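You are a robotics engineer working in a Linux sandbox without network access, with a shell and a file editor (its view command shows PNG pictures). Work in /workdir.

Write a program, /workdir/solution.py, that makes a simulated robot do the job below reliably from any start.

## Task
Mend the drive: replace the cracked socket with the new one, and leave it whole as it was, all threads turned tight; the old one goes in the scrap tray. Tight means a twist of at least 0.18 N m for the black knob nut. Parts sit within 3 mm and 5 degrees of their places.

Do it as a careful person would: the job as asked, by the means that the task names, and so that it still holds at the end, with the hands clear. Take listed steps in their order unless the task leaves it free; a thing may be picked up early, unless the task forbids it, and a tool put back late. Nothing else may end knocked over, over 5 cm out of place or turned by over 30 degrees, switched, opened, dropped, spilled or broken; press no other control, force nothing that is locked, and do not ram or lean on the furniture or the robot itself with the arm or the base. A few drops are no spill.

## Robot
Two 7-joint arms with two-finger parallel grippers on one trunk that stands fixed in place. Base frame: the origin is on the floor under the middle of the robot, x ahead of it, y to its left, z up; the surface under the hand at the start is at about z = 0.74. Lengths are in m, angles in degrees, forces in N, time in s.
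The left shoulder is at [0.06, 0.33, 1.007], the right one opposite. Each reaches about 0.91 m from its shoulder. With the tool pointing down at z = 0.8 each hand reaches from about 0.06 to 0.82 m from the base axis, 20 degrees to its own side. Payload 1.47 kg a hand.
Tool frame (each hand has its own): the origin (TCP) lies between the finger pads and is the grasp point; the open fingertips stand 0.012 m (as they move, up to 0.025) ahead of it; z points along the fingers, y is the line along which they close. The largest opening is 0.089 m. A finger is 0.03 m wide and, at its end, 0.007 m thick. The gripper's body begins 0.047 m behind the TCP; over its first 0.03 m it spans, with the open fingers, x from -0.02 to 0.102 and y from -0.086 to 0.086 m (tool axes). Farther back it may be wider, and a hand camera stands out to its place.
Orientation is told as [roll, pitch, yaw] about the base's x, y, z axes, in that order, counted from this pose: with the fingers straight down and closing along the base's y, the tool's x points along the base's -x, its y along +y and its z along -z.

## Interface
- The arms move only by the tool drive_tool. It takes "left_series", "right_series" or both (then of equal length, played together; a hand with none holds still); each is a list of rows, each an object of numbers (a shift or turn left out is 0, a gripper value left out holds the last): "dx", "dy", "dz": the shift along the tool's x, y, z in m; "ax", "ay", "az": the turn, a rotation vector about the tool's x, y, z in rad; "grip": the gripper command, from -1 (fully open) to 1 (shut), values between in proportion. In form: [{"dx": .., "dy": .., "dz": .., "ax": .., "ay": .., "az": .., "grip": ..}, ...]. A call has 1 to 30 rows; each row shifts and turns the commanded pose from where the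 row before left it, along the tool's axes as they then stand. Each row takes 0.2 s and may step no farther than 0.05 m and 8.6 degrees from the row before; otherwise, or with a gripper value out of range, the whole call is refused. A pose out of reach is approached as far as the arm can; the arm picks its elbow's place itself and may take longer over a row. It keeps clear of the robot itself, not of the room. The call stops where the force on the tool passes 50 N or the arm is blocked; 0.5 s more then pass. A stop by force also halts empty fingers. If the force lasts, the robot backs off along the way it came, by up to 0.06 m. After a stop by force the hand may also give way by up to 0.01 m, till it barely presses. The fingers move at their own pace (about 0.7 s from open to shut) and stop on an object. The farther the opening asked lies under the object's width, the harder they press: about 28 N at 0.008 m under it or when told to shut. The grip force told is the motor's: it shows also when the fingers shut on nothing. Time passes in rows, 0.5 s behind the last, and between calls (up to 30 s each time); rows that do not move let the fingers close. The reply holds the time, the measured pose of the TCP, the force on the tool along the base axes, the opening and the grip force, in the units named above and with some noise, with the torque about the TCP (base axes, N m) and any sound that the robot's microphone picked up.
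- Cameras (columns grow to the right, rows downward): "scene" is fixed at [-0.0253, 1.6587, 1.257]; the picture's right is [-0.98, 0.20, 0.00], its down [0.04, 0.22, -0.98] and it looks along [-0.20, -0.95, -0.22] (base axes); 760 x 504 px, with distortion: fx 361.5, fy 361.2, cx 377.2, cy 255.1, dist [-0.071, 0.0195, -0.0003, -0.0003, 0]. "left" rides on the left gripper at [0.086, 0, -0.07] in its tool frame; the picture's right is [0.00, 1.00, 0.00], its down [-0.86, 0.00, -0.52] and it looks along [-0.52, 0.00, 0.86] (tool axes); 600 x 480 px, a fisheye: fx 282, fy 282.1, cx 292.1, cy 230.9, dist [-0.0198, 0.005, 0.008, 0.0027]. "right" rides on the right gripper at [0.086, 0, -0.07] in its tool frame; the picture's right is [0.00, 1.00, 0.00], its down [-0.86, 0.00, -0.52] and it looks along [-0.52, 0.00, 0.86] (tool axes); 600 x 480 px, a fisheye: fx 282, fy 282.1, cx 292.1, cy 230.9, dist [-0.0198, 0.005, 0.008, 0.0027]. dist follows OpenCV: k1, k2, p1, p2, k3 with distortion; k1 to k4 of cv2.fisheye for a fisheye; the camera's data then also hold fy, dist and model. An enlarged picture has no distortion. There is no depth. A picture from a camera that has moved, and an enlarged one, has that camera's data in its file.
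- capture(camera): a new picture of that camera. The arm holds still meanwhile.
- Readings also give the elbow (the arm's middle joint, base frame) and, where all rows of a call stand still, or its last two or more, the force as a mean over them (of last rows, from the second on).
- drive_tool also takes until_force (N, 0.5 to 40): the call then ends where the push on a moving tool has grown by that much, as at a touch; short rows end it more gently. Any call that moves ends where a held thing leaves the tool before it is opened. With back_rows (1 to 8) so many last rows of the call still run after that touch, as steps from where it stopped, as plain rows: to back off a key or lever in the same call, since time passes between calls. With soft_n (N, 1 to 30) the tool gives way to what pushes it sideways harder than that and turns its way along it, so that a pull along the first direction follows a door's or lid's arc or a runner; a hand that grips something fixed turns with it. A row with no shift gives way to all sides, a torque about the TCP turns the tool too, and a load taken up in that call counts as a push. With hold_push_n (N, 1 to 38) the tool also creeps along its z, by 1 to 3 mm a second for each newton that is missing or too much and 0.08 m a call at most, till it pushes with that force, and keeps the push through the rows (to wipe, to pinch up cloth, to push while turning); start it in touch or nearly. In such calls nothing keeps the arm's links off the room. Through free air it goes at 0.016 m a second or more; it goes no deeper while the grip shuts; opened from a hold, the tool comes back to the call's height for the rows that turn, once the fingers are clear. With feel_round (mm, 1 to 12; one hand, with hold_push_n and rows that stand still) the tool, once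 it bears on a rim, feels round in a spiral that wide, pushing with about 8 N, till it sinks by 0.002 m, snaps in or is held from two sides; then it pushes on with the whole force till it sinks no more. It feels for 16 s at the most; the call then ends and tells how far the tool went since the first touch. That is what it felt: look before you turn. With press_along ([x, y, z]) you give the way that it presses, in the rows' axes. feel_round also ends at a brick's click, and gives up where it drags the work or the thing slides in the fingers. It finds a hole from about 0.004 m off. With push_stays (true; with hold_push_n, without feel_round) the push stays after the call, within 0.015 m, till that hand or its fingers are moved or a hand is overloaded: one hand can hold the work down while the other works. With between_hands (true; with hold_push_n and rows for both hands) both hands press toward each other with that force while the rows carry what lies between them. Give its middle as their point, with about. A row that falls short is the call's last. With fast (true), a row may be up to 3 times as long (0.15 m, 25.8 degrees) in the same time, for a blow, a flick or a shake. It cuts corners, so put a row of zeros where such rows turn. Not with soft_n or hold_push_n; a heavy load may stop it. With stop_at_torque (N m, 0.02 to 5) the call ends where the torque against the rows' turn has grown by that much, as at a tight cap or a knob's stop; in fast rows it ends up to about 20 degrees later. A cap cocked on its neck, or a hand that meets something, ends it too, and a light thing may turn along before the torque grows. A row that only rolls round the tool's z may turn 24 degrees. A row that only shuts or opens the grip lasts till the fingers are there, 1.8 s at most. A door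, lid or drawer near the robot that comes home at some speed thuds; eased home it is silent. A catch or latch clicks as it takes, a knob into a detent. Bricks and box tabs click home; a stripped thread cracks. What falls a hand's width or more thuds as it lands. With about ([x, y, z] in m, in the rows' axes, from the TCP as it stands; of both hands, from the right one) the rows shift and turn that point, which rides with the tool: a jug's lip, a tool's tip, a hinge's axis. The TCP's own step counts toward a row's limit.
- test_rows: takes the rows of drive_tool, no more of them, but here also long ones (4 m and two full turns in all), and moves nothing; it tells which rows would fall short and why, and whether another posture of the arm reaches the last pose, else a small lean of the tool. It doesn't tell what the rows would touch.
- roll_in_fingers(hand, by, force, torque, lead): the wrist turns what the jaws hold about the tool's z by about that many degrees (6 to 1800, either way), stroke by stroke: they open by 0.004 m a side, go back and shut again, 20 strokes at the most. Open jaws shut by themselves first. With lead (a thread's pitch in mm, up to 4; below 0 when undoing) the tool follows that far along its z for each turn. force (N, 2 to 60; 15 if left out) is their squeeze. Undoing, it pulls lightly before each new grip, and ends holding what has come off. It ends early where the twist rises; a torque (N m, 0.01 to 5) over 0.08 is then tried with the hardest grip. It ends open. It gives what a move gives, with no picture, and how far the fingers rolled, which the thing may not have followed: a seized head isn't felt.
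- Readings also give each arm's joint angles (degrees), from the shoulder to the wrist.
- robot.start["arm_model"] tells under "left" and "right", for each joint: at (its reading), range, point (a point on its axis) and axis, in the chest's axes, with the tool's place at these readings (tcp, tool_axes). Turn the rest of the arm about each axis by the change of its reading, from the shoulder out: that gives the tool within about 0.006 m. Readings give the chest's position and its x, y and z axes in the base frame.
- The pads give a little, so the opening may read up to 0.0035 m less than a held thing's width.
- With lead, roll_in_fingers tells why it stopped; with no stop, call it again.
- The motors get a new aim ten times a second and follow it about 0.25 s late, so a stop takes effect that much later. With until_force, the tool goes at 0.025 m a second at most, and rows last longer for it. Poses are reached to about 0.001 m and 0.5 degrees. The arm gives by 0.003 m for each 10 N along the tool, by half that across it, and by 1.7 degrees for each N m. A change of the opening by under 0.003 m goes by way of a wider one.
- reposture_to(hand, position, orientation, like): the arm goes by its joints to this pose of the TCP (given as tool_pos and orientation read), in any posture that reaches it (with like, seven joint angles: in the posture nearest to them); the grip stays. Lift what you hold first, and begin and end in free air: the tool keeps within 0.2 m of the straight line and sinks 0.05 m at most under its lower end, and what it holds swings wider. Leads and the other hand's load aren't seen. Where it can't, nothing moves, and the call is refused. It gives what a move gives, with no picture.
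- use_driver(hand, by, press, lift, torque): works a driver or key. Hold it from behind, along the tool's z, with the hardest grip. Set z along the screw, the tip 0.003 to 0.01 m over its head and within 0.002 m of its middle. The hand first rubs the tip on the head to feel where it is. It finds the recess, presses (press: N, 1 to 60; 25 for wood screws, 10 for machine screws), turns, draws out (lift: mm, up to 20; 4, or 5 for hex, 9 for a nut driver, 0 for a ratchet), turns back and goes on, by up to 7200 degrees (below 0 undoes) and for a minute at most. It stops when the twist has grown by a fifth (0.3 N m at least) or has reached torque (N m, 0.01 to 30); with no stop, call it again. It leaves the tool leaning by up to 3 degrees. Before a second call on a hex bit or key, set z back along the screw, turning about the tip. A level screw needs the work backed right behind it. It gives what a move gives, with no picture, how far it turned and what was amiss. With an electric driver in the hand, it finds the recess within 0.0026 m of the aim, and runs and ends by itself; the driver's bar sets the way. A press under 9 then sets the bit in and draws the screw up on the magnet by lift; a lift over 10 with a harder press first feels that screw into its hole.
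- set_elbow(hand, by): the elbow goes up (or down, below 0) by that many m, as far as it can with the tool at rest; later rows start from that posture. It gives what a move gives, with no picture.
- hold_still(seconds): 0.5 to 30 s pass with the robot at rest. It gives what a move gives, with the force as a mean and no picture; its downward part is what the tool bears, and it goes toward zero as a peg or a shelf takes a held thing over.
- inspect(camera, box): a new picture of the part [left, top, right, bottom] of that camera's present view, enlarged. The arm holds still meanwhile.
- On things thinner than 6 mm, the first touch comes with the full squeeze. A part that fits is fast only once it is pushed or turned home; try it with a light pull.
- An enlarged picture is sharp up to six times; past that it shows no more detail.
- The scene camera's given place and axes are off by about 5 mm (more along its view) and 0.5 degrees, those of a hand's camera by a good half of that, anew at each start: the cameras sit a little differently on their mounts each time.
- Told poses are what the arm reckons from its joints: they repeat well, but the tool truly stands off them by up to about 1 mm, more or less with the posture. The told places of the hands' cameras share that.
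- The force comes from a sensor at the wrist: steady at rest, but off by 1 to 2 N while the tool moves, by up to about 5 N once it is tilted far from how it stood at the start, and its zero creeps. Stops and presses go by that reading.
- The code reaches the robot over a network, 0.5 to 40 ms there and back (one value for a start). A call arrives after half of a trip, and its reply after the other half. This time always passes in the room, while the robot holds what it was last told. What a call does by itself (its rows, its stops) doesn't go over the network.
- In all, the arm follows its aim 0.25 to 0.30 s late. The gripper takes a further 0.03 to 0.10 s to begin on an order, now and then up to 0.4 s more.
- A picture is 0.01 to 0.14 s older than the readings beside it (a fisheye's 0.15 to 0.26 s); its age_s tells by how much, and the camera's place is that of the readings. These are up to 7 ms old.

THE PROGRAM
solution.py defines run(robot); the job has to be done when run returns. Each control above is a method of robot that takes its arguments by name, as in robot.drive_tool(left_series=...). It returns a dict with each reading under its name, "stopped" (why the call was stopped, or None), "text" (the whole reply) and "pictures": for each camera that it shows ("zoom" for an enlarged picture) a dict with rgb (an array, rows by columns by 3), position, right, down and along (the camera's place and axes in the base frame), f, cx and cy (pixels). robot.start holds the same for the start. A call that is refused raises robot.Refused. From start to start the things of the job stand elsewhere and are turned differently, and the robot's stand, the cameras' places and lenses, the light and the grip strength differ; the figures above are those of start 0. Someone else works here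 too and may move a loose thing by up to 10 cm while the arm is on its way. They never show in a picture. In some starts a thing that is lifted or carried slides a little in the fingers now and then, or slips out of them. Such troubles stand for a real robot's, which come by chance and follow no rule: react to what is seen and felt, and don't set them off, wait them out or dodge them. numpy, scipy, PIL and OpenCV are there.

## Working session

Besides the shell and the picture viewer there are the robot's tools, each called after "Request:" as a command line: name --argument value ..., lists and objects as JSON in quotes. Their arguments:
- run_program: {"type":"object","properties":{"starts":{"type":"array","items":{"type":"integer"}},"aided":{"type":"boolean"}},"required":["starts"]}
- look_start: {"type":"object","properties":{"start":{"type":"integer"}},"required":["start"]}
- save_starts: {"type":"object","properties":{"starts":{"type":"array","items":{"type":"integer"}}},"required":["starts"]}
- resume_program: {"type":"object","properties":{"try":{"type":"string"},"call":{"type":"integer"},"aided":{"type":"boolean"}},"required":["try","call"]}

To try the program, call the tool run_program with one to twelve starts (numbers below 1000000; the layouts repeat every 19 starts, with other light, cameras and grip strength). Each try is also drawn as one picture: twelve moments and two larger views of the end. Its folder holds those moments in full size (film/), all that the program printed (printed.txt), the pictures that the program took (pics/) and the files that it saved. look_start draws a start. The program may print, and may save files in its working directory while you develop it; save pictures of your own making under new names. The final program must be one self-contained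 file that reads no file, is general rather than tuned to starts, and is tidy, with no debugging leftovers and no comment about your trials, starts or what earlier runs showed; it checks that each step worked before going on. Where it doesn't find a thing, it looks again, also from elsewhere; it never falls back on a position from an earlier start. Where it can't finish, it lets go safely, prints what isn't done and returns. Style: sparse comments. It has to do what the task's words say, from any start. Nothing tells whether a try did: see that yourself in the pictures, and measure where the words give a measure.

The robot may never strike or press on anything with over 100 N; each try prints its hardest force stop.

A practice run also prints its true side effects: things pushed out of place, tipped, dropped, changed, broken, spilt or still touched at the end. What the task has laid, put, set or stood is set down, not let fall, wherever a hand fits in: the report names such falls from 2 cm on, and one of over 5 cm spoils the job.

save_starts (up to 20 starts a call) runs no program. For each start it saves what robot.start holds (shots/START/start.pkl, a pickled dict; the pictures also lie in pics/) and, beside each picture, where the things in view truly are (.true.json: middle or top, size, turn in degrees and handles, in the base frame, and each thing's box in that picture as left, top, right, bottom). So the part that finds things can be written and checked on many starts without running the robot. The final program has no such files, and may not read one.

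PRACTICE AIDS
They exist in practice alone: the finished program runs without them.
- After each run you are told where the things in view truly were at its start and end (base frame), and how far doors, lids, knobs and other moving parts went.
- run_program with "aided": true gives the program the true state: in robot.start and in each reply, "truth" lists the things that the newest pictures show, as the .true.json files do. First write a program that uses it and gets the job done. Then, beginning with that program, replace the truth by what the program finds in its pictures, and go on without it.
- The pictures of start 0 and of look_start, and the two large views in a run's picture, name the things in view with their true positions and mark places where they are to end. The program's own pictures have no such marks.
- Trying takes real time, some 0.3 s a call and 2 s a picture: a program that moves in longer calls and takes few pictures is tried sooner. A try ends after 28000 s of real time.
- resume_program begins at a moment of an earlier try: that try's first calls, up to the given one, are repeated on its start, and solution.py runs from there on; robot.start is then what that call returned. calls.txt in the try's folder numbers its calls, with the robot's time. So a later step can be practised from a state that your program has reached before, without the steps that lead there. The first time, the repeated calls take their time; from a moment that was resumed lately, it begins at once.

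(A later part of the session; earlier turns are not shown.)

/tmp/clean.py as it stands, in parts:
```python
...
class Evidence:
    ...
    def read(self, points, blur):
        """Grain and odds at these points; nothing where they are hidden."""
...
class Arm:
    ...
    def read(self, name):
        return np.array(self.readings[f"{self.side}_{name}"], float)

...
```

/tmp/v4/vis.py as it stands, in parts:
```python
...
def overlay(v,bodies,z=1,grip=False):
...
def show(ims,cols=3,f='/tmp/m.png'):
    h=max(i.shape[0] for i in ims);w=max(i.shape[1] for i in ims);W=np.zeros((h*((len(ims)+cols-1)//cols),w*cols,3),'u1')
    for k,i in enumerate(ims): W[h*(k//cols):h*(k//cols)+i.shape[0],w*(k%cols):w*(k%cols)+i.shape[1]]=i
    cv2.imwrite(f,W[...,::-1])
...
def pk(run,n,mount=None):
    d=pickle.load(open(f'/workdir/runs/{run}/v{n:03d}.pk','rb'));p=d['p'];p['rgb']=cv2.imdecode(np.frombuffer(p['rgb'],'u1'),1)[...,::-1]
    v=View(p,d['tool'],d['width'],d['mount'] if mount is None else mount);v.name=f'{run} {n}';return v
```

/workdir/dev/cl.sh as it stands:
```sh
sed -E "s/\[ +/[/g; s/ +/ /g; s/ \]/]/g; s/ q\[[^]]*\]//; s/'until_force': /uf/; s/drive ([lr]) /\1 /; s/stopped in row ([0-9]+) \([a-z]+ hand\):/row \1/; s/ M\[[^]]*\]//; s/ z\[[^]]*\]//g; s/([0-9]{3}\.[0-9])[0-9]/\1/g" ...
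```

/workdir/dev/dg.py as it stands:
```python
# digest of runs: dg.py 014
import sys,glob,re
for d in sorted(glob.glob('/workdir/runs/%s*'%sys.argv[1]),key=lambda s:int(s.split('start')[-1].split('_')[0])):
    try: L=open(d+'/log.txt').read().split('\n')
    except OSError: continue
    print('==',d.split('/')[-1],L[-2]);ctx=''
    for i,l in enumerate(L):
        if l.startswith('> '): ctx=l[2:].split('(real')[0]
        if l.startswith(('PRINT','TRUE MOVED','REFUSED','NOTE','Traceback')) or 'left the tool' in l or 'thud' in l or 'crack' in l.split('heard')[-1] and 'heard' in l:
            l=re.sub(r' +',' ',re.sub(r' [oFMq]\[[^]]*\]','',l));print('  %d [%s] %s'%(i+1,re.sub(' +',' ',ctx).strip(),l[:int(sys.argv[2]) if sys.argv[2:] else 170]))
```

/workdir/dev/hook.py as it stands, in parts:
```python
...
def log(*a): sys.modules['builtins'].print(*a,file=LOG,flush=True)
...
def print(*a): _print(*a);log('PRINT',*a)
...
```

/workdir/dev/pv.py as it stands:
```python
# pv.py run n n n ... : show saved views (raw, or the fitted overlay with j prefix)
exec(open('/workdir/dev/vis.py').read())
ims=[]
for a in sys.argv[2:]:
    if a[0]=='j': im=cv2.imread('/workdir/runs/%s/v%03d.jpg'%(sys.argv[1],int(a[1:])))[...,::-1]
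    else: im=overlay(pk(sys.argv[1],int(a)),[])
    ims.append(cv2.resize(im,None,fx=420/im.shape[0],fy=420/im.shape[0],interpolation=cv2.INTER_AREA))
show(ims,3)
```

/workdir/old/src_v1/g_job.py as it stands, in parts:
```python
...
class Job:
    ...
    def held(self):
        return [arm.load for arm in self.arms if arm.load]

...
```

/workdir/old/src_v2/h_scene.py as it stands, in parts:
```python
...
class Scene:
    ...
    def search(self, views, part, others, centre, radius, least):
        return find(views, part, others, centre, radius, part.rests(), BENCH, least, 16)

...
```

View /tmp/m.png

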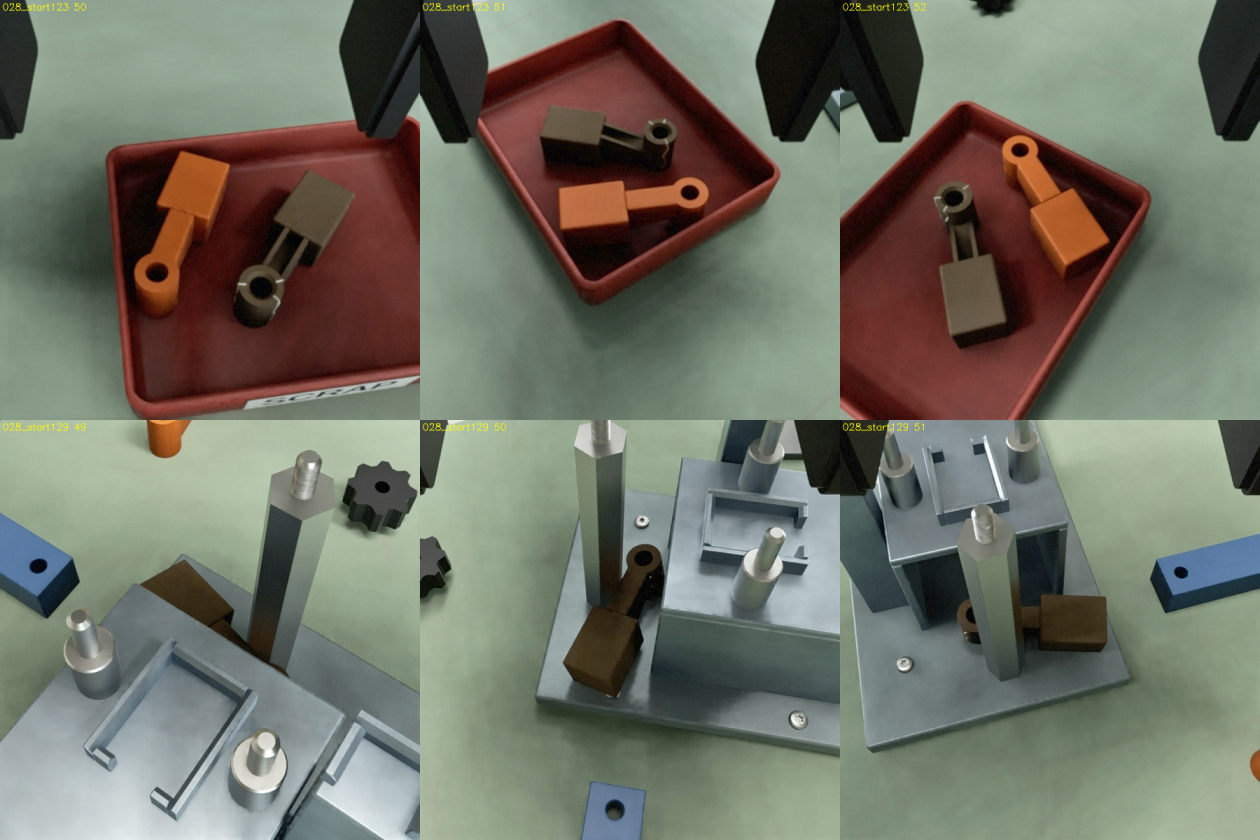

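```bash
cd /workdir && nproc; sed -n '366,374p;394,402p;506,515p;680,688p' runs/028_start129/log.txt | bash dev/cl.sh 220; python3 dev/dg.py 028 170 | awk '/start121/,/start123/' | cut -c1-220
```

```text
2
> drag cracked socket (real 972)
 c296 l t559 n3 p[565.8 85.2 980.] o[0. 0. 41.2] F[0. 0.6 0.2] w75.2 
 c297 repos l t561 n0 p[593.9 73.6 980.5] o[16.5 4.3 120.5] F[0.5 -1. 0.6] w75.2 
 c298 l t562 n1 p[593.8 73.5 979.8] o[16.6 4.3 120.6] F[0.18 -0.6 0.43] w2.0 
 c299 l t564 n4 p[594.3 73. 903.6] o[16.5 4.4 120.6] F[0.4 -0.7 0.1] w2.0 
 c300 l t569 n23 {uf5.0} p[594.8 73. 809.6] o[16.4 4.4 120.6] F[-0.1 -0.6 0.9] w2.0 
 c301 l t570 n3 {uf3} p[594.6 72.8 799.8] o[16.4 4.4 120.6] F[-0.2 -0.8 1.6] w2.0 
 c302 l t571 n4 p[594.7 72.5 829.6] o[16.4 4.5 120.6] F[0.5 -0.4 0.4] w2.0 
 c303 l t573 n5 p[594. 71.7 981.] o[16.4 4.5 120.6] F[0.1 -0.6 0.3] w2.0 
> drag cracked socket (real 1064)
 c325 l t624 n3 p[567.2 86.5 980.9] o[0.4 -0.1 41.] F[0.7 -0.2 0.3] w75.2 
 c326 repos l t627 n0 p[594.6 73.1 980.] o[16.6 4.3 120.8] F[0.4 -0.8 1.1] w75.2 
 c327 l t628 n1 p[594.2 73. 980.1] o[16.5 4.3 120.7] F[0.37 -0.59 0.72] w2.8 
 c328 l t629 n4 p[594.1 73.4 903.8] o[16.4 4.4 120.6] F[0.7 -0.8 0.8] w2.8 
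 c329 l t634 n23 {uf5.0} p[594.4 72.2 809.7] o[16.4 4.4 120.6] F[0.6 -0.4 0.9] w2.8 
 c330 l t636 n3 {uf3} p[594.2 73.4 800.2] o[16.4 4.4 120.7] F[0.5 -0.5 1.3] w2.8 
 c331 l t637 n4 p[593.9 72.9 829.9] o[16.4 4.3 120.6] F[0.6 -0.6 0.4] w2.8 
 c332 l t638 n5 p[594.3 72.6 981.2] o[16.4 4.4 120.6] F[0.7 0. 0.7] w2.8 
> drag cracked socket (real 1443)
 c441 l t880 n3 p[566.7 86.2 980.6] o[0.2 -0.3 41.1] F[0.5 0.2 0.1] w75.2 
 c442 repos l t882 n0 p[594.4 73.3 979.7] o[16.7 4.4 120.8] F[0.4 -0.3 0.4] w75.2 
 c443 l t884 n1 p[594.3 73.1 979.9] o[16.7 4.4 120.8] F[0.65 -0.43 0.64] w2.8 
 c444 l t885 n4 p[593.7 74.1 904.] o[16.1 4.3 120.3] F[0.5 -0.2 0.8] w2.8 
 c445 l t890 n23 {uf5.0} p[594.7 72.5 809.4] o[16.8 4.4 120.8] F[0.7 -0.3 0.7] w2.8 
 c446 l t892 n3 {uf3} p[595. 72.5 800.1] o[16.4 4. 120.8] F[0.3 -0.4 1.7] w2.8 row 3 TOUCH 
 c447 l t894 n11 {'hold_push_n': 5} p[614.6 56.3 795.8] o[16.4 4. 120.8] F[0.5 -0.4 0.9] w2.8 
 c448 l t896 n4 p[614.2 55.9 826.7] o[16.4 4.1 120.8] F[0.9 -0.5 0.7] w2.8 
 c449 l t897 n5 p[614.4 56.8 979.9] o[16.3 4.1 120.8] F[0.8 -0.4 0.9] w2.8 
> drag cracked socket (real 2002)
 c621 l t1264 n3 p[573. 82. 980.1] o[0.1 0.2 41.] F[0.9 0. 0.4] w74.4 
 c622 repos l t1267 n0 p[593.1 79.3 979.9] o[0. 0.3 150.] F[0.6 0.3 0.5] w74.4 
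 c623 l t1268 n1 p[593.1 79.2 980.4] o[0. 0.2 149.9] F[0.72 0.21 0.53] w3.6 
 c624 l t1270 n4 p[593. 79. 900.4] o[0.2 -0.3 149.9] F[0.8 -0.1 0.6] w3.6 
 c625 l t1275 n23 {uf5.0} p[592.9 79.1 808.8] o[0. 0.2 149.9] F[0.8 0.4 0.6] w3.6 
 c626 l t1276 n4 {uf3} p[593.6 79. 799.5] o[0. 0.1 150.4] F[0.7 -0.2 1.7] w3.6 row 4 TOUCH 
 c627 l t1278 n8 {'hold_push_n': 5} p[603.1 71.4 799.4] o[-0.1 0. 150.5] F[-1.4 1.5 5.3] w3.6 
 c628 l t1280 n4 p[602.3 71.8 826.9] o[0. 0.1 150.4] F[0.3 0.1 0.5] w3.6 
== 028_start121 END real 2912
  207 [park left] KEYS ['stopped', 'text', 't', 'left_tool_pos', 'left_orientation', 'left_wrist_force', 'left_mean force', 'left_moment', 'left_grip_width', 'left_grip_force', 'left_joint
  208 [park left]  c174 drive l t326 n11 p[520. 311. 858.4] w45.1 heard: thud
  210 [park left] NOTE forced drop guard row 8 from z84 D [ -17. -148. 85.]
  211 [park left] PRINT guard: it slipped out of the fingers
  234 [recover] NOTE located True guard [523.37 305.39 739.76] y-151.4 t0.3 m0.90 {[0.523, 0.306, 0.754] y-151.0 t0 z[0.74, 0.769]} loc023
  410 [install left keeper] NOTE forced drop keeper row 4 from z99 D [ 67. 109. 98.]
  411 [install left keeper] PRINT keeper: it slipped out of the fingers
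  434 [recover] NOTE located True keeper [574.41 32.97 741.99] y-134.2 t0.6 m0.99 {[0.574, 0.033, 0.75] y-134.0 t0 z[0.74, 0.76]} loc062
  456 [install left keeper] PRINT keeper: it has slid in the fingers
  595 [push_home left] PRINT spring pack: it does not go in
  670 [push_home left] PRINT spring pack: it does not go in
  676 [park left] NOTE forced drop spring pack row 10 from z30 D [ -48. -234. 29.]
  677 [park left] PRINT spring pack: it slipped out of the fingers
  700 [recover] NOTE located True spring pack [513.63 372.92 741.27] y-145.9 t0.7 m0.85 {[0.514, 0.374, 0.747] y-146.0 t0 z[0.74, 0.754]} loc106
  767 [push_home left] PRINT spring pack: it does not go in
  843 [push_home left] PRINT spring pack: it does not go in
  894 [push_home left] PRINT spring pack: it has popped out again
  987 [install left second knob nut]  c688 drive l t1360 n12 p[484.5 85.1 920.4] w38.1 heard: thud
  988 [install left second knob nut]  c689 drive l t1361 n1 p[484.5 85.1 920.4] w0.0 heard: thud, thud
  989 [install left second knob nut] NOTE forced drop second knob nut row 8 from z146 D [122. 35. 147.]
  990 [install left second knob nut] PRINT second knob nut: it slipped out of the fingers
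  992 [recover]  c690 drive l t1362 n1 p[484.5 85.1 920.4] w8.0 heard: thud
  1116 [recover] NOTE located False second knob nut [484.74 84.33 886.29] y17.1 t0.4 m0.46 {[0.731, 0.326, 0.75] y-64.0 t0 z[0.74, 0.76]} {[0.652, 0.467, 0.01] y1.0 t180 z[0.0, 0.02]} loc
  1117 [recover] PRINT Stopped: the second knob nut could not be moved. Not done: fit the second knob nut; fit the first knob nut.
== 028_start123 END real 2097
```

```bash
cd /workdir && sed -n '540,596p' runs/028_start121/log.txt | bash dev/cl.sh 235
```

```text
 c404 l t699 n15 {uf5.0} p[626.1 55.4 767.9] o[-0.2 -0.1 178.6] F[-0.5 -0.5 -0.1] w28.3 
 fit [82] spring pack m0.92 [625.8 54.98 740.6] y178.5 t0.1 d[-0.2 -0.13 0.61 0.02 0.07 0.31] | 
 true {[0.627, 0.056, 0.747] y179.0 t0}
 c406 l t700 n1 p[626.2 55.4 768.1] o[-0.2 0. 178.6] F[-0.47 -0.46 -0.01] w11.2 
 c407 l t702 n5 {uf15} p[626.3 55.7 783.7] o[-0.2 -0.1 178.6] F[-0.3 -0.7 -0.3] w11.2 
 fit [83] spring pack m0.81 [-0.7 0.58 27.66] r[-0.2 0.3 0.5] d[-0.34 0.05 -0.44 0. 0.29 0.14] | 
 true {[0.627, 0.056, 0.763] y179.0 t0}
 held True [-0.7 0.58 27.66] r[-0.2 0.3 0.5] d[-0.34 0.05 -0.44 0. 0.29 0.14]
> install left spring pack (real 1256)
 c409 l t706 n11 p[529.9 202.8 914.] o[0. -0.3 -151.5] F[-0.3 -0.5 -0.1] w11.2 
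 fit [84] spring pack m0.76 [-0.56 0.58 28.03] r[-0.2 -0. 0.5] d[0.14 -0. 0.37 0.01 -0.3 -0.03] | drive m0.82 [576.2 172.0 740.2] y-151.9 t0.1 d[0.35 -0.49 0.07 0.06 0.02 -0.26] | 
 true {[0.53, 0.203, 0.893] y-152.0 t0} {[0.573, 0.18, 0.805] y-151.0 t0}
 held True [-0.56 0.58 28.03] r[-0.2 -0. 0.5] d[0.14 -0. 0.37 0.01 -0.3 -0.03]
 c411 l t708 n5 {uf5.0} p[529.6 202.5 902.2] o[-0.4 0. -151.] F[-0.5 -0.3 0.2] w11.2 
 fit [85] spring pack m0.76 [-0.83 0.7 28.1] r[-0.2 -0.1 0.7] d[-0.27 0.12 0.07 0.03 -0.14 0.23] | drive m0.89 [576.0 172. 740.4] y-151.8 t0.1 d[-0.21 -0.05 0.24 0.04 0.02 0.14] | 
 true {[0.53, 0.203, 0.881] y-151.0 t0} {[0.573, 0.18, 0.805] y-151.0 t0}
 held True [-0.83 0.7 28.1] r[-0.2 -0.1 0.7] d[-0.27 0.12 0.07 0.03 -0.14 0.23]
 c413 l t710 n2 p[529.5 202.5 901.] o[-0.2 0.4 -151.1] F[-0.3 -0.4 -0.1] w11.2 
> push_home left (real 1273)
 c414 l t712 n11 {uf8} p[529.7 202.5 895.9] o[-0.1 0.8 -151.] F[-0.9 -0.3 0.] w11.2 row 6 TOUCH 
 c415 l t713 n3 {uf15} p[529.5 202.5 902.2] o[0.1 0.1 -151.] F[-0.4 -0.3 -0.1] w11.2 
 c416 l t714 n3 {uf5.0} p[529.4 202. 901.9] o[-0.2 0.2 -151.2] F[-0.2 -0.3 -0.1] w11.2 
 fit [86] spring pack m0.87 [-1.05 0.71 28.05] r[-0.2 -0.4 0.7] d[-0.22 0.01 -0.05 0.01 -0.29 -0.02] | drive m0.88 [575.9 171.9 740.5] y-151.8 t0.1 d[-0.07 -0.06 0.1 0.02 0.02 -0.04] | 
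 true {[0.53, 0.203, 0.881] y-151.0 t0} {[0.573, 0.18, 0.805] y-151.0 t0}
 held True [-1.05 0.71 28.05] r[-0.2 -0.4 0.7] d[-0.22 0.01 -0.05 0.01 -0.29 -0.02]
> push_home left (real 1281)
 c418 l t717 n11 {uf8} p[530.1 202.5 896.6] o[0. 0.8 -151.1] F[-0.8 -0.3 0.9] w11.2 row 7 TOUCH 
 c419 l t734 n3 {'hold_push_n': 10, 'feel_round': 2.5} p[528.4 203.3 894.3] o[0.2 1.1 -150.6] F[-1.76 -0.66 7.76] w11.2 the left tool went since the first touch: [-0.0015, 0.0009, -0.002]
 c420 l t735 n3 {uf15} p[526.8 204.5 896.3] o[-0.4 0.3 -149.6] F[-0.3 -0.8 0.2] w11.2 
 c421 l t737 n4 {uf5.0} p[530.1 202.1 902.7] o[-0.2 0.5 -151.3] F[-0.34 -0.57 -0.06] w11.2 
 fit [87] spring pack m0.86 [-1.39 0.8 28.04] r[-0.1 -0.1 0.9] d[-0.35 0.09 -0.01 0.02 0.38 0.15] | drive m0.70 [576.0 171.1 740.5] y-151.5 t0.1 d[0.11 -0.76 -0.01 -0. -0.04 0.34] | 
 true {[0.531, 0.203, 0.882] y-151.0 t1} {[0.573, 0.18, 0.805] y-151.0 t0}
 held True [-1.39 0.8 28.04] r[-0.1 -0.1 0.9] d[-0.35 0.09 -0.01 0.02 0.38 0.15]
 c423 l t739 n2 p[530.1 202.2 901.6] o[0.2 0.3 -150.8] F[-0.5 -0.8 0.] w11.2 
> push_home left (real 1332)
 c424 l t740 n11 {uf8} p[530.5 202. 896.6] o[-0.2 0.1 -150.6] F[-0.1 -0.7 0.3] w11.2 row 7 TOUCH 
 c425 l t758 n3 {'hold_push_n': 10, 'feel_round': 2.5} p[530.9 201.1 894.8] o[0.2 0.5 -146.4] F[-1.7 -0.56 7.72] w11.2 the left tool went since the first touch: [0.0009, -0.0009, -0.0015]
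 c426 l t759 n3 {uf15} p[529.2 200.9 897.4] o[-0.1 0.1 -146.5] F[0. -0.7 -0.1] w11.2 
 c427 l t760 n4 {uf5.0} p[530.2 202.3 901.5] o[-0.4 -0.3 -150.5] F[-0.31 -0.45 0.02] w11.2 
 fit [88] spring pack m0.90 [-1.37 0.78 28.16] r[-0.2 -0.2 0.8] d[0.02 -0.03 0.12 -0.01 -0.12 -0.09] | drive m0.73 [576.1 171.5 740.5] y-150.0 t0.1 d[0.11 0.32 0.01 0.02 0.01 1.44] | 
 true {[0.531, 0.203, 0.881] y-151.0 t1} {[0.573, 0.18, 0.805] y-151.0 t0}
 held True [-1.37 0.78 28.16] r[-0.2 -0.2 0.8] d[0.02 -0.03 0.12 -0.01 -0.12 -0.09]
 c429 l t762 n2 p[529.2 200.1 901.5] o[0. 0.3 -149.5] F[-0.2 -0.3 -0.4] w11.2 
> push_home left (real 1381)
 c430 l t764 n11 {uf8} p[529.4 201.1 896.1] o[0.1 0.9 -149.4] F[-0.7 -0.5 0.7] w11.2 row 7 TOUCH 
 c431 l t781 n3 {'hold_push_n': 10, 'feel_round': 2.5} p[528.7 201.5 893.6] o[0.6 1.2 -145.1] F[-1.65 -0.26 7.67] w11.2 the left tool went since the first touch: [-0.0014, 0.0005, -0.0022]
 c432 l t782 n3 {uf15} p[526. 202.3 897.3] o[0. 0.5 -145.6] F[-0.4 -0.5 -0.5] w11.2 
 c433 l t783 n4 {uf5.0} p[529.3 201.1 901.5] o[-0.2 0.1 -149.1] F[-0.28 -0.53 -0.23] w11.2 
 fit [89] spring pack m0.88 [-1.45 0.75 28.15] r[-0.2 -0.1 0.7] d[-0.07 -0.02 -0.01 -0.02 0.11 -0.04] | drive m0.76 [576.0 171.7 740.6] y-150.4 t0.1 d[-0.14 0.23 0.08 0.04 -0.01 -0.37] | 
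 true {[0.53, 0.202, 0.881] y-149.0 t1} {[0.573, 0.18, 0.805] y-151.0 t0}
 held True [-1.45 0.75 28.15] r[-0.2 -0.1 0.7] d[-0.07 -0.02 -0.01 -0.02 0.11 -0.04]
> push_home left (real 1427)
 c435 l t786 n11 {uf8} p[529.9 200.7 896.] o[-0.1 0.6 -149.5] F[-0.6 -0.7 0.8] w11.2 row 7 TOUCH 
 c436 l t804 n3 {'hold_push_n': 10, 'feel_round': 2.5} p[528.7 201.9 893.8] o[0.2 0.7 -145.4] F[-1.52 -0.38 7.77] w11.2 the left tool went since the first touch: [-0.0013, 0.0012, -0.0025]
 c437 l t805 n3 {uf15} p[526.6 203.1 896.1] o[-0.4 0. -146.] F[-0.3 -0.7 -0.2] w11.2 
PRINT spring pack: it does not go in
> recover (real 1472)
```

```bash
cd /workdir && grep -n "motor m0" runs/028_start121/log.txt | tail -5 | bash dev/cl.sh 260; sed -n '850,925p' runs/028_start121/log.txt | grep -v "true\|held\|repos" | bash dev/cl.sh 200 | cut -c1-200 | tail -42; python3 dev/pv.py 028_start121 85 j85 89
```

```text
508: fit [76] motor m0.79 [490.6 415.2 741.0] y-151.8 t0.1 d[0.18 0.27 1.02 -0.11 -0.04 -0.23] | 
513: fit [77] motor m0.73 [-0.37 -0.54 109.2] r[0.6 -0.2 0.2] d[0.22 -0.1 -0.58 0.13 0.04 0.24] | 
518: fit [78] motor m0.71 [-0.22 -0.37 109.4] r[0.8 -0.1 0.3] d[0.14 0.17 0.26 0.15 0.04 0.12] | drive m0.79 [576.0 172.8 739.9] y-151.6 t0.1 d[0.43 -0.08 -0.54 -0.05 0.02 -0.06] | 
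522: fit [79] motor m0.70 [-0.38 -0.37 109.] r[0.7 -0. 0.3] d[-0.15 0. -0.48 -0.08 0.09 -0.01] | drive m0.82 [575.9 172.7 740.3] y-151.7 t0.1 d[-0.12 -0.08 0.44 -0.01 -0.03 -0.01] | 
530: fit [80] drive m0.83 [575.8 172.5 740.1] y-151.6 t0.1 d[-0.04 -0.18 -0.25 -0.02 0.02 0.01] | motor m0.74 [614. 192.7 752.9] y-151.3 t0.1 d[0.92 0. 0.2 0.09 -0.13 0.33] | 
 c615 l t1254 n5 {uf15} p[628.1 54.5 783.3] o[-0.3 0.1 -176.8] F[-0.2 -0.7 -0.3] w11.2 
 fit [131] spring pack m0.88 [-1.18 0.57 27.57] r[-0.3 -0.5 0.6] d[-0.42 0.16 -0.23 0.03 -0.36 0.33] | 
> install left spring pack (real 2331)
 c617 l t1258 n11 p[529.9 200.9 914.] o[-0.3 0.4 -151.5] F[-0.2 -0.6 -0.2] w11.2 
 fit [132] spring pack m0.80 [-1.37 0.68 27.35] r[-0.2 -0.7 0.8] d[-0.19 0.1 -0.22 0.02 -0.2 0.22] | drive m0.62 [576.0 171.9 739.4] y-152.0 t0.6 d[-0.14 0.03 -0.34 0.01 -0.01 -0.03] | 
 c619 l t1260 n5 {uf5.0} p[529.8 201.3 900.8] o[-0.3 0.4 -151.] F[-0.3 -0.6 -0.2] w11.2 
 fit [133] spring pack m0.81 [-1.46 0.75 27.65] r[-0.2 -0.7 1.] d[-0.09 0.08 0.3 0.02 -0.02 0.12] | drive m0.68 [576.3 171.6 739.4] y-151.4 t0.6 d[0.33 -0.31 -0. -0.05 -0.04 0.63] | 
 c621 l t1262 n2 p[529.4 200.2 899.6] o[0. 0.9 -150.6] F[-0.3 -0.7 -0.1] w11.2 
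> push_home left (real 2345)
 c622 l t1264 n11 {uf8} p[529.9 200.3 896.1] o[0. 1.3 -150.5] F[-0.6 -0.6 0.5] w11.2 row 6 TOUCH 
 c623 l t1265 n2 {uf15} p[529.6 200.3 900.4] o[-0.3 0.9 -150.5] F[-0.3 -0.5 -0.3] w11.2 
 c624 l t1266 n3 {uf5.0} p[529.5 201.4 901.6] o[0.2 0.6 -150.5] F[-0.21 -0.68 -0.22] w11.2 
 fit [134] spring pack m0.90 [-1.49 0.72 27.8] r[-0.2 -0.3 0.9] d[-0.03 -0.03 0.15 -0. 0.42 -0.08] | drive m0.72 [576.0 171.9 739.5] y-150.6 t0.6 d[-0.31 0.3 0.05 0.04 -0.01 0.77] | 
 c626 l t1268 n2 p[528.8 199.5 899.5] o[-0.6 0. -149.7] F[-0.2 -0.5 -0.3] w11.2 
> push_home left (real 2356)
 c627 l t1270 n11 {uf8} p[529.7 200.4 890.3] o[-0.2 0.3 -149.7] F[-0.4 -0.3 0.9] w11.2 row 9 TOUCH 
 c629 l t1278 n16 {uf12} p[529.3 202.6 884.8] o[0.2 0.3 -149.9] F[-0.6 -0.6 0.3] w11.2 row 8 TOUCH 
 c630 l t1279 n1 p[529.3 202.6 884.8] o[0.2 0.3 -149.9] F[-0.32 -0.65 -0.07] w28.0 heard: pop
 c631 l t1281 n6 p[529.2 202.8 955.1] o[0.2 0.3 -149.9] F[-0.3 -0.7 -0.1] w28.0 
PRINT spring pack: it has popped out again
> recover (real 2378)
 c632 l t1282 n4 p[529.3 202.7 984.8] o[0.2 0.3 -149.9] F[-0.2 -0.8 -0.1] w28.0 
 c633 l t1283 n2 p[529.3 202.7 984.7] o[0.2 0.3 -149.9] F[-0.26 -0.72 -0.06] w28.0 
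> pick left spring pack lean 0 w12 (real 2380)
 c635 l t1285 n3 p[527.3 202. 954.3] o[0. -0.1 -150.7] F[-0.4 -0.7 -0.1] w28.0 
 fit [135] drive m0.80 [576.6 173.1 739.8] y-151.6 t0.5 d[0.63 1.19 0.36 -0.17 -0. -0.92] | spring pack m0.83 [529.0 201.5 857.0] y-151.1 t0.4 d[0.49 0.36 0.05 -0.08 0.16 -0.32] | 
 c637 l t1289 n15 {uf5.0} p[529.4 201.5 883.8] o[0. 0. -151.2] F[-0.2 -0.7 -0.1] w28.0 
 fit [136] spring pack m0.91 [528.7 201.6 857.5] y-150.6 t0.2 d[-0.33 0.05 0.47 -0.08 0.19 0.47] | 
 c639 l t1290 n2 p[529.6 201.6 885.2] o[0. 0. -151.2] F[-0.5 -1. 0.] w28.0 
 c640 l t1291 n1 p[529.1 202.3 885.5] o[0.1 0.1 -151.5] F[-1.4 0.48 0.8] w11.5 heard: snap
 c641 l t1293 n6 {uf15} p[529.3 201.8 906.8] o[0. 0. -151.2] F[-0.6 -0.7 -0.3] w11.2 heard: pop
 fit [137] spring pack m0.90 [-1.5 0.45 27.83] r[0.1 -0.3 -0.1] d[-0.78 0.1 -0.62 0.01 -0.23 0.28] | 
> install left spring pack (real 2398)
 c643 l t1295 n3 p[529.6 201.7 915.1] o[0.3 0.5 -151.7] F[-0.3 -0.7 -0.2] w11.2 
 fit [138] spring pack m0.88 [-1.54 0.49 28.06] r[0.1 -0.5 -0.] d[-0.04 0.04 0.23 0. -0.15 0.08] | drive m0.82 [576.4 172.7 740.2] y-151.6 t0.3 d[-0.19 -0.34 0.41 -0.14 0.02 -0.01] | 
 c645 l t1298 n5 {uf5.0} p[529.8 202.8 902.1] o[0.3 0.5 -151.7] F[-0.3 -0.7 -0.2] w11.2 
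 fit [139] spring pack m0.91 [-1.59 0.58 28.32] r[0.1 -0.8 0.1] d[-0.05 0.09 0.26 0.02 -0.31 0.09] | drive m0.91 [576.4 172.6 740.5] y-151.5 t0.3 d[-0.04 -0.1 0.23 -0.1 0.02 0.1] | 
 c647 l t1300 n2 p[529.8 201.3 900.8] o[-0.1 0.7 -151.2] F[-0.4 -0.7 -0.3] w11.2 
> push_home left (real 2411)
 c648 l t1302 n11 {uf8} p[530.7 202.4 896.4] o[0.1 1.2 -151.1] F[-0.9 -0.7 0.8] w11.2 row 7 TOUCH 
 c649 l t1303 n3 {uf15} p[530.6 202.2 902.6] o[0.3 0.6 -151.1] F[-0.5 -0.8 -0.2] w11.2 
 c650 l t1304 n3 {uf5.0} p[529.8 202.4 902.5] o[-0.2 0.8 -151.6] F[-0.2 -0.7 -0.3] w11.2 
```

View /tmp/m.png

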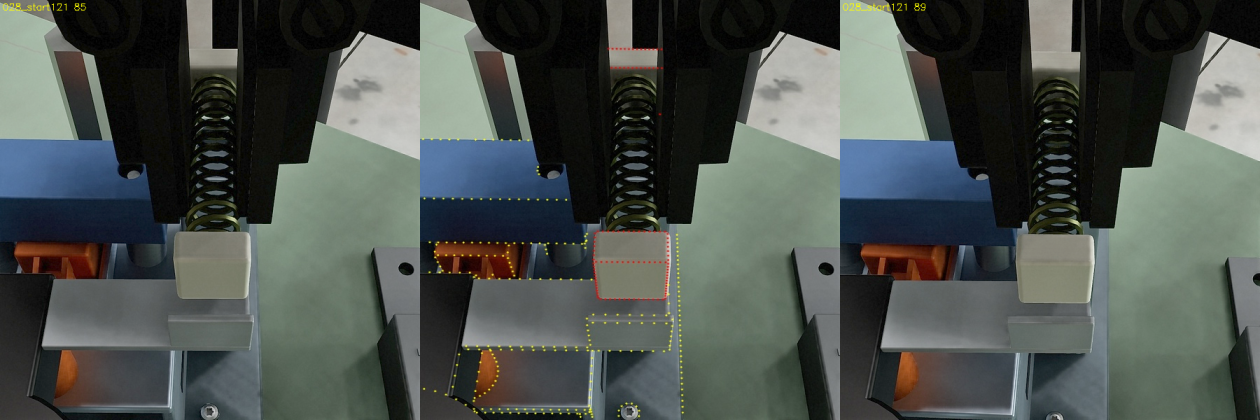

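```bash
cd /workdir && cat > dev/sp.py <<'E'
import sys,glob,re
name=sys.argv[1]
for d in sorted(sum([glob.glob('/workdir/runs/%s*'%a) for a in sys.argv[2:]],[])):
    try: L=open(d+'/log.txt').read().split('\n')
    except OSError: continue
    cur='';out=[];held=''
    for i,l in enumerate(L):
        if l.startswith('> install'): cur=l;out.append('|') if name in cur else 0
        if l.startswith('  held'): held=re.findall(r'-?[\d.]+',l)[:3]
        if l.startswith('> push_home') and name in cur:
            zs=[]
            for m in L[i+1:i+5]:
                if not m.startswith('   c') or "'until_force': 15" in m or ' n1 ' in m: break
                zs.append('%.1f'%(float(re.search(r' p\[([^]]*)\]',m).group(1).split()[2])-float(held[2])-740-float(sys.argv[0] and {'spring':117.6,'keeper':96.8,'new':76.4,'motor':12.4,'guard':117.9}[name]))+('S' if 'snap' in m else '')+('r' if 'feel_round' in m else ''))
            out.append('>'.join(zs))
    if out: print(d.split('/')[-1],' '.join(out)[:330])
E
python3 dev/sp.py spring 014 018 019 022 024 028
```

```text
Traceback (most recent call last):
  File "/workdir/dev/sp.py", line 14, in <module>
    zs.append('%.1f'%(float(re.search(r' p\[([^]]*)\]',m).group(1).split()[2])-float(held[2])-740-float(sys.argv[0] and {'spring':117.6,'keeper':96.8,'new':76.4,'motor':12.4,'guard':117.9}[name]))+('S' if 'snap' in m else '')+('r' if 'feel_round' in m else ''))
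                                                                                     ~~~~^^^
IndexError: string index out of range
```

```bash
cd /workdir && sed -i "s/if l.startswith('> push_home') and name in cur:/if l.startswith('> push_home') and name in cur and held:/" dev/sp.py && python3 dev/sp.py spring 018 019 022 024 028; python3 dev/sp.py new 018 022 024 028; python3 dev/sp.py keeper 018 022 024 028
```

```text
018_start100 |
018_start101 |
018_start102 |
018_start103 |
018_start104 |
018_start106 |
019_start121 | |
019_start122 | |
019_start123 |
019_start124 | |
019_start126 |
022_start120 |
022_start121 | |
022_start122 |
022_start124 | |
022_start126 | |
024_start121 | | 3.6>-0.4
024_start122 | | 3.9>3.6 3.8>3.5
024_start123 | 4.4 -0.4S>-0.4
024_start124 | -0.0S>-0.0
024_start125 | 0.5S>0.5
024_start127 | 3.6>3.0
028_start121 | 10.2 11.0>8.7r 11.0>9.2r 10.3>7.8r 10.3>8.0r | 10.3 10.2>8.2r 9.8>7.8r 10.1>8.5r 10.1>7.8r | 12.2 9.2>5.9r 9.2>6.0r 9.0>5.5r 8.6>4.0r>2.0 | 10.1 9.3>6.1r 9.1>5.7r 8.8>6.0r 8.6>5.8r | 10.9 4.9>-0.6Sr>-0.6 | 10.5 -0.7S>-0.7
028_start127 | -0.4S>-0.4
028_start128 | 0.0S>-0.1
028_start129 | -0.6S>-0.7
028_start130 | | 10.5 -0.5>-0.8 -0.7>-0.7 | -0.6>-0.8 2.9>-0.9 | -0.5>-0.8 -0.6>-1.0 | -0.2>-0.6 -0.6>-0.8 | 5.1 3.5>-0.6 4.1>-1.9r>-1.8 | 2.7>-0.9 9.7>-0.9r>-1.1 | 6.1 -2.4>-3.8 -2.9>-4.4 | -1.1>-1.1 -0.6>-0.8 | -0.5>-0.6 -0.6>-0.8 | -0.5>-0.7 -0.9>-0.7 | -0.3>-0.3 -0.7>-1.1 | 3.2>-0.4 3.7>-1.2r>-1.1 | 3.8>-0.7 3.1>-0.5 | -0.3>-0.4 -0.6>-0.
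018_start100 |
018_start101 |
018_start102 |
018_start103 |
018_start104 |
018_start106 |
022_start120 |
022_start121 |
022_start122 |
022_start123 |
022_start124 |
022_start126 |
024_start121 | 1.2>0.8
024_start122 | 6.8 6.6>0.4r>0.4
024_start123 | | -0.0>-0.0
024_start124 | 7.7 1.0>0.8
024_start125 | | 0.3>0.5
024_start127 | | | 5.8 5.8>1.3r>1.3
028_start121 | 0.8>0.7
028_start123 |
028_start127 | | 7.2 0.9>0.8
028_start128 | 6.5 6.9>1.1r>1.0
028_start129 | 0.8>0.7
028_start130 | | 6.5 1.5>1.3
018_start100 |
018_start101 |
018_start102 |
018_start103 |
018_start104 |
018_start106 |
022_start120 | | |
022_start121 | |
022_start122 |
022_start124 |
022_start126 |
024_start121 | | 17.0 0.5>0.5
024_start122 | 1.2>1.3
024_start123 | 1.1>1.1
024_start124 | 0.8>0.8
024_start125 | 0.6>0.6
024_start127 | 16.5 1.0>1.0
028_start121 | | | 0.8>0.8
028_start127 | 0.6>0.7
028_start128 | 0.5>0.5
028_start129 | 0.4>0.4
028_start130 | 16.7 0.5>0.5
```

```bash
cd /workdir && grep -n "spring pack m" runs/028_start129/log.txt | cut -c1-60; cat dev/vis.py | head -40
```

```text
248:  fit [28] drive m0.82 [616.51 189.95 739.73] y-123.2 t0
251:  fit [29] spring pack m0.92 [561.   193.64 857.6 ] y-12
255:  fit [30] spring pack m0.79 [ 0.17 -0.11 27.17] r[-0. -
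260:  fit [31] spring pack m0.88 [-0.12 -0.1  27.16] r[-0.  
267:  fit [32] spring pack m0.88 [520.84 489.65 740.34] y-15
1092:  fit [201] spring pack m0.84 [520.93 489.79 740.11] y-
1095:  fit [202] spring pack m0.92 [520.8  489.46 740.47] y-
1099:  fit [203] spring pack m0.84 [-0.15  0.51 27.35] r[ 0.
1104:  fit [204] spring pack m0.77 [ 0.02  0.29 27.62] r[ 0.
1108:  fit [205] spring pack m0.88 [-0.3   0.55 27.77] r[ 0.
1117:  fit [206] drive m0.79 [616.67 188.25 740.69] y-123.6 
import pickle,glob,os,sys,time
for f in ['a_head','b_solid','c_parts','d_view','e_find']:
    if os.path.exists(f'/workdir/src/{f}.py'): exec(compile(open(f'/workdir/src/{f}.py').read(),f,'exec'))
np.set_printoptions(precision=2,suppress=True,linewidth=200)
def tool_of(d,side): return pose(d[side+'_tool_pos'],Rotation.from_euler('xyz',d[side+'_orientation'],degrees=True).as_matrix()@DOWN)
def load(f,mount,side=None):
    d=pickle.load(open(f,'rb'));side=side or d['side']
    p=d['pictures'].get(side) or d['pictures']['zoom']
    v=View(p,tool_of(d,side),d[side+'_grip_width'],mount);v.d=d;v.name=f[-22:];return v
def overlay(v,bodies,z=1,grip=False):
    im=(255*(v.rgb/255)**0.7).astype('u1');im=cv2.resize(im,None,fx=z,fy=z,interpolation=cv2.INTER_CUBIC)
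    cols=[(255,0,0),(255,255,0),(0,255,255),(255,0,255),(0,255,0),(255,128,0),(128,128,255),(255,255,255)]
    for i,b in enumerate(bodies):
        if not hasattr(b.shape,'points'): continue
        P,_=v.outline(b,bodies)
        for u in (v.project(apply(b.world(v.tool),P))+.5)*z-.5: cv2.circle(im,(int(u[0]*16),int(u[1]*16)),14,cols[i%8],-1,cv2.LINE_AA,4)
    if grip:
        for s in v.hand.solids:
            for a,b,*_ in s.edges():
                u=v.project(apply(v.tool,np.linspace(a,b,12)))*z
                if np.abs(u).max()<3000: cv2.polylines(im,[u.astype('i4')],False,(0,255,0))
    im=np.ascontiguousarray(im[::-1,::-1]);cv2.putText(im,getattr(v,'name',''),(3,14),0,.45,(255,255,0))
    return im
def show(ims,cols=3,f='/tmp/m.png'):
    h=max(i.shape[0] for i in ims);w=max(i.shape[1] for i in ims);W=np.zeros((h*((len(ims)+cols-1)//cols),w*cols,3),'u1')
    for k,i in enumerate(ims): W[h*(k//cols):h*(k//cols)+i.shape[0],w*(k%cols):w*(k%cols)+i.shape[1]]=i
    cv2.imwrite(f,W[...,::-1])
def pstr(T): return '%s yaw %.2f tilt %.2f'%(T[:3,3]*1000,yaw_of(T),tilt_of(T))
def ortho(v,T,z,xr,yr,res=0.2):
    xs=np.arange(*xr,res);ys=np.arange(*yr,res)[::-1]
    X=np.stack([*np.meshgrid(xs,ys),np.full((len(ys),len(xs)),z)],-1)*MM
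    u=v.project(apply(T,X)).astype('f4')
    im=cv2.remap((255*(v.rgb/255)**0.7).astype('u1'),u,None,cv2.INTER_LINEAR)
    for x in range(int(np.ceil(xr[0]/10))*10,int(xr[1]),10):
        i=int(round((x-xr[0])/res));im[::4,i]=(255,0,0);cv2.putText(im,str(x),(i+2,10),0,.35,(255,255,0))
    for y in range(int(np.ceil(yr[0]/10))*10,int(yr[1]),10):
        i=int(round((ys[0]-y)/res))
        if 0<=i<len(ys): im[i,::4]=(255,0,0);cv2.putText(im,str(y),(0,i-2),0,.35,(255,255,0))
    return im
```

```bash
cd /workdir && cat > /tmp/a.py <<'E'
exec(open('/workdir/dev/vis.py').read())
ims=[]
for r,n in [('028_start129',28),('028_start129',206),('028_start129',30),('028_start129',204)]:
    v=pk(r,n);im=overlay(v,[]);ims.append(cv2.resize(im,None,fx=700/im.shape[0],fy=700/im.shape[0]))
    print(im.shape)
show(ims,2)
E
python3 /tmp/a.py
```

```text
(600, 600, 3)
(600, 600, 3)
(600, 600, 3)
(600, 600, 3)
```

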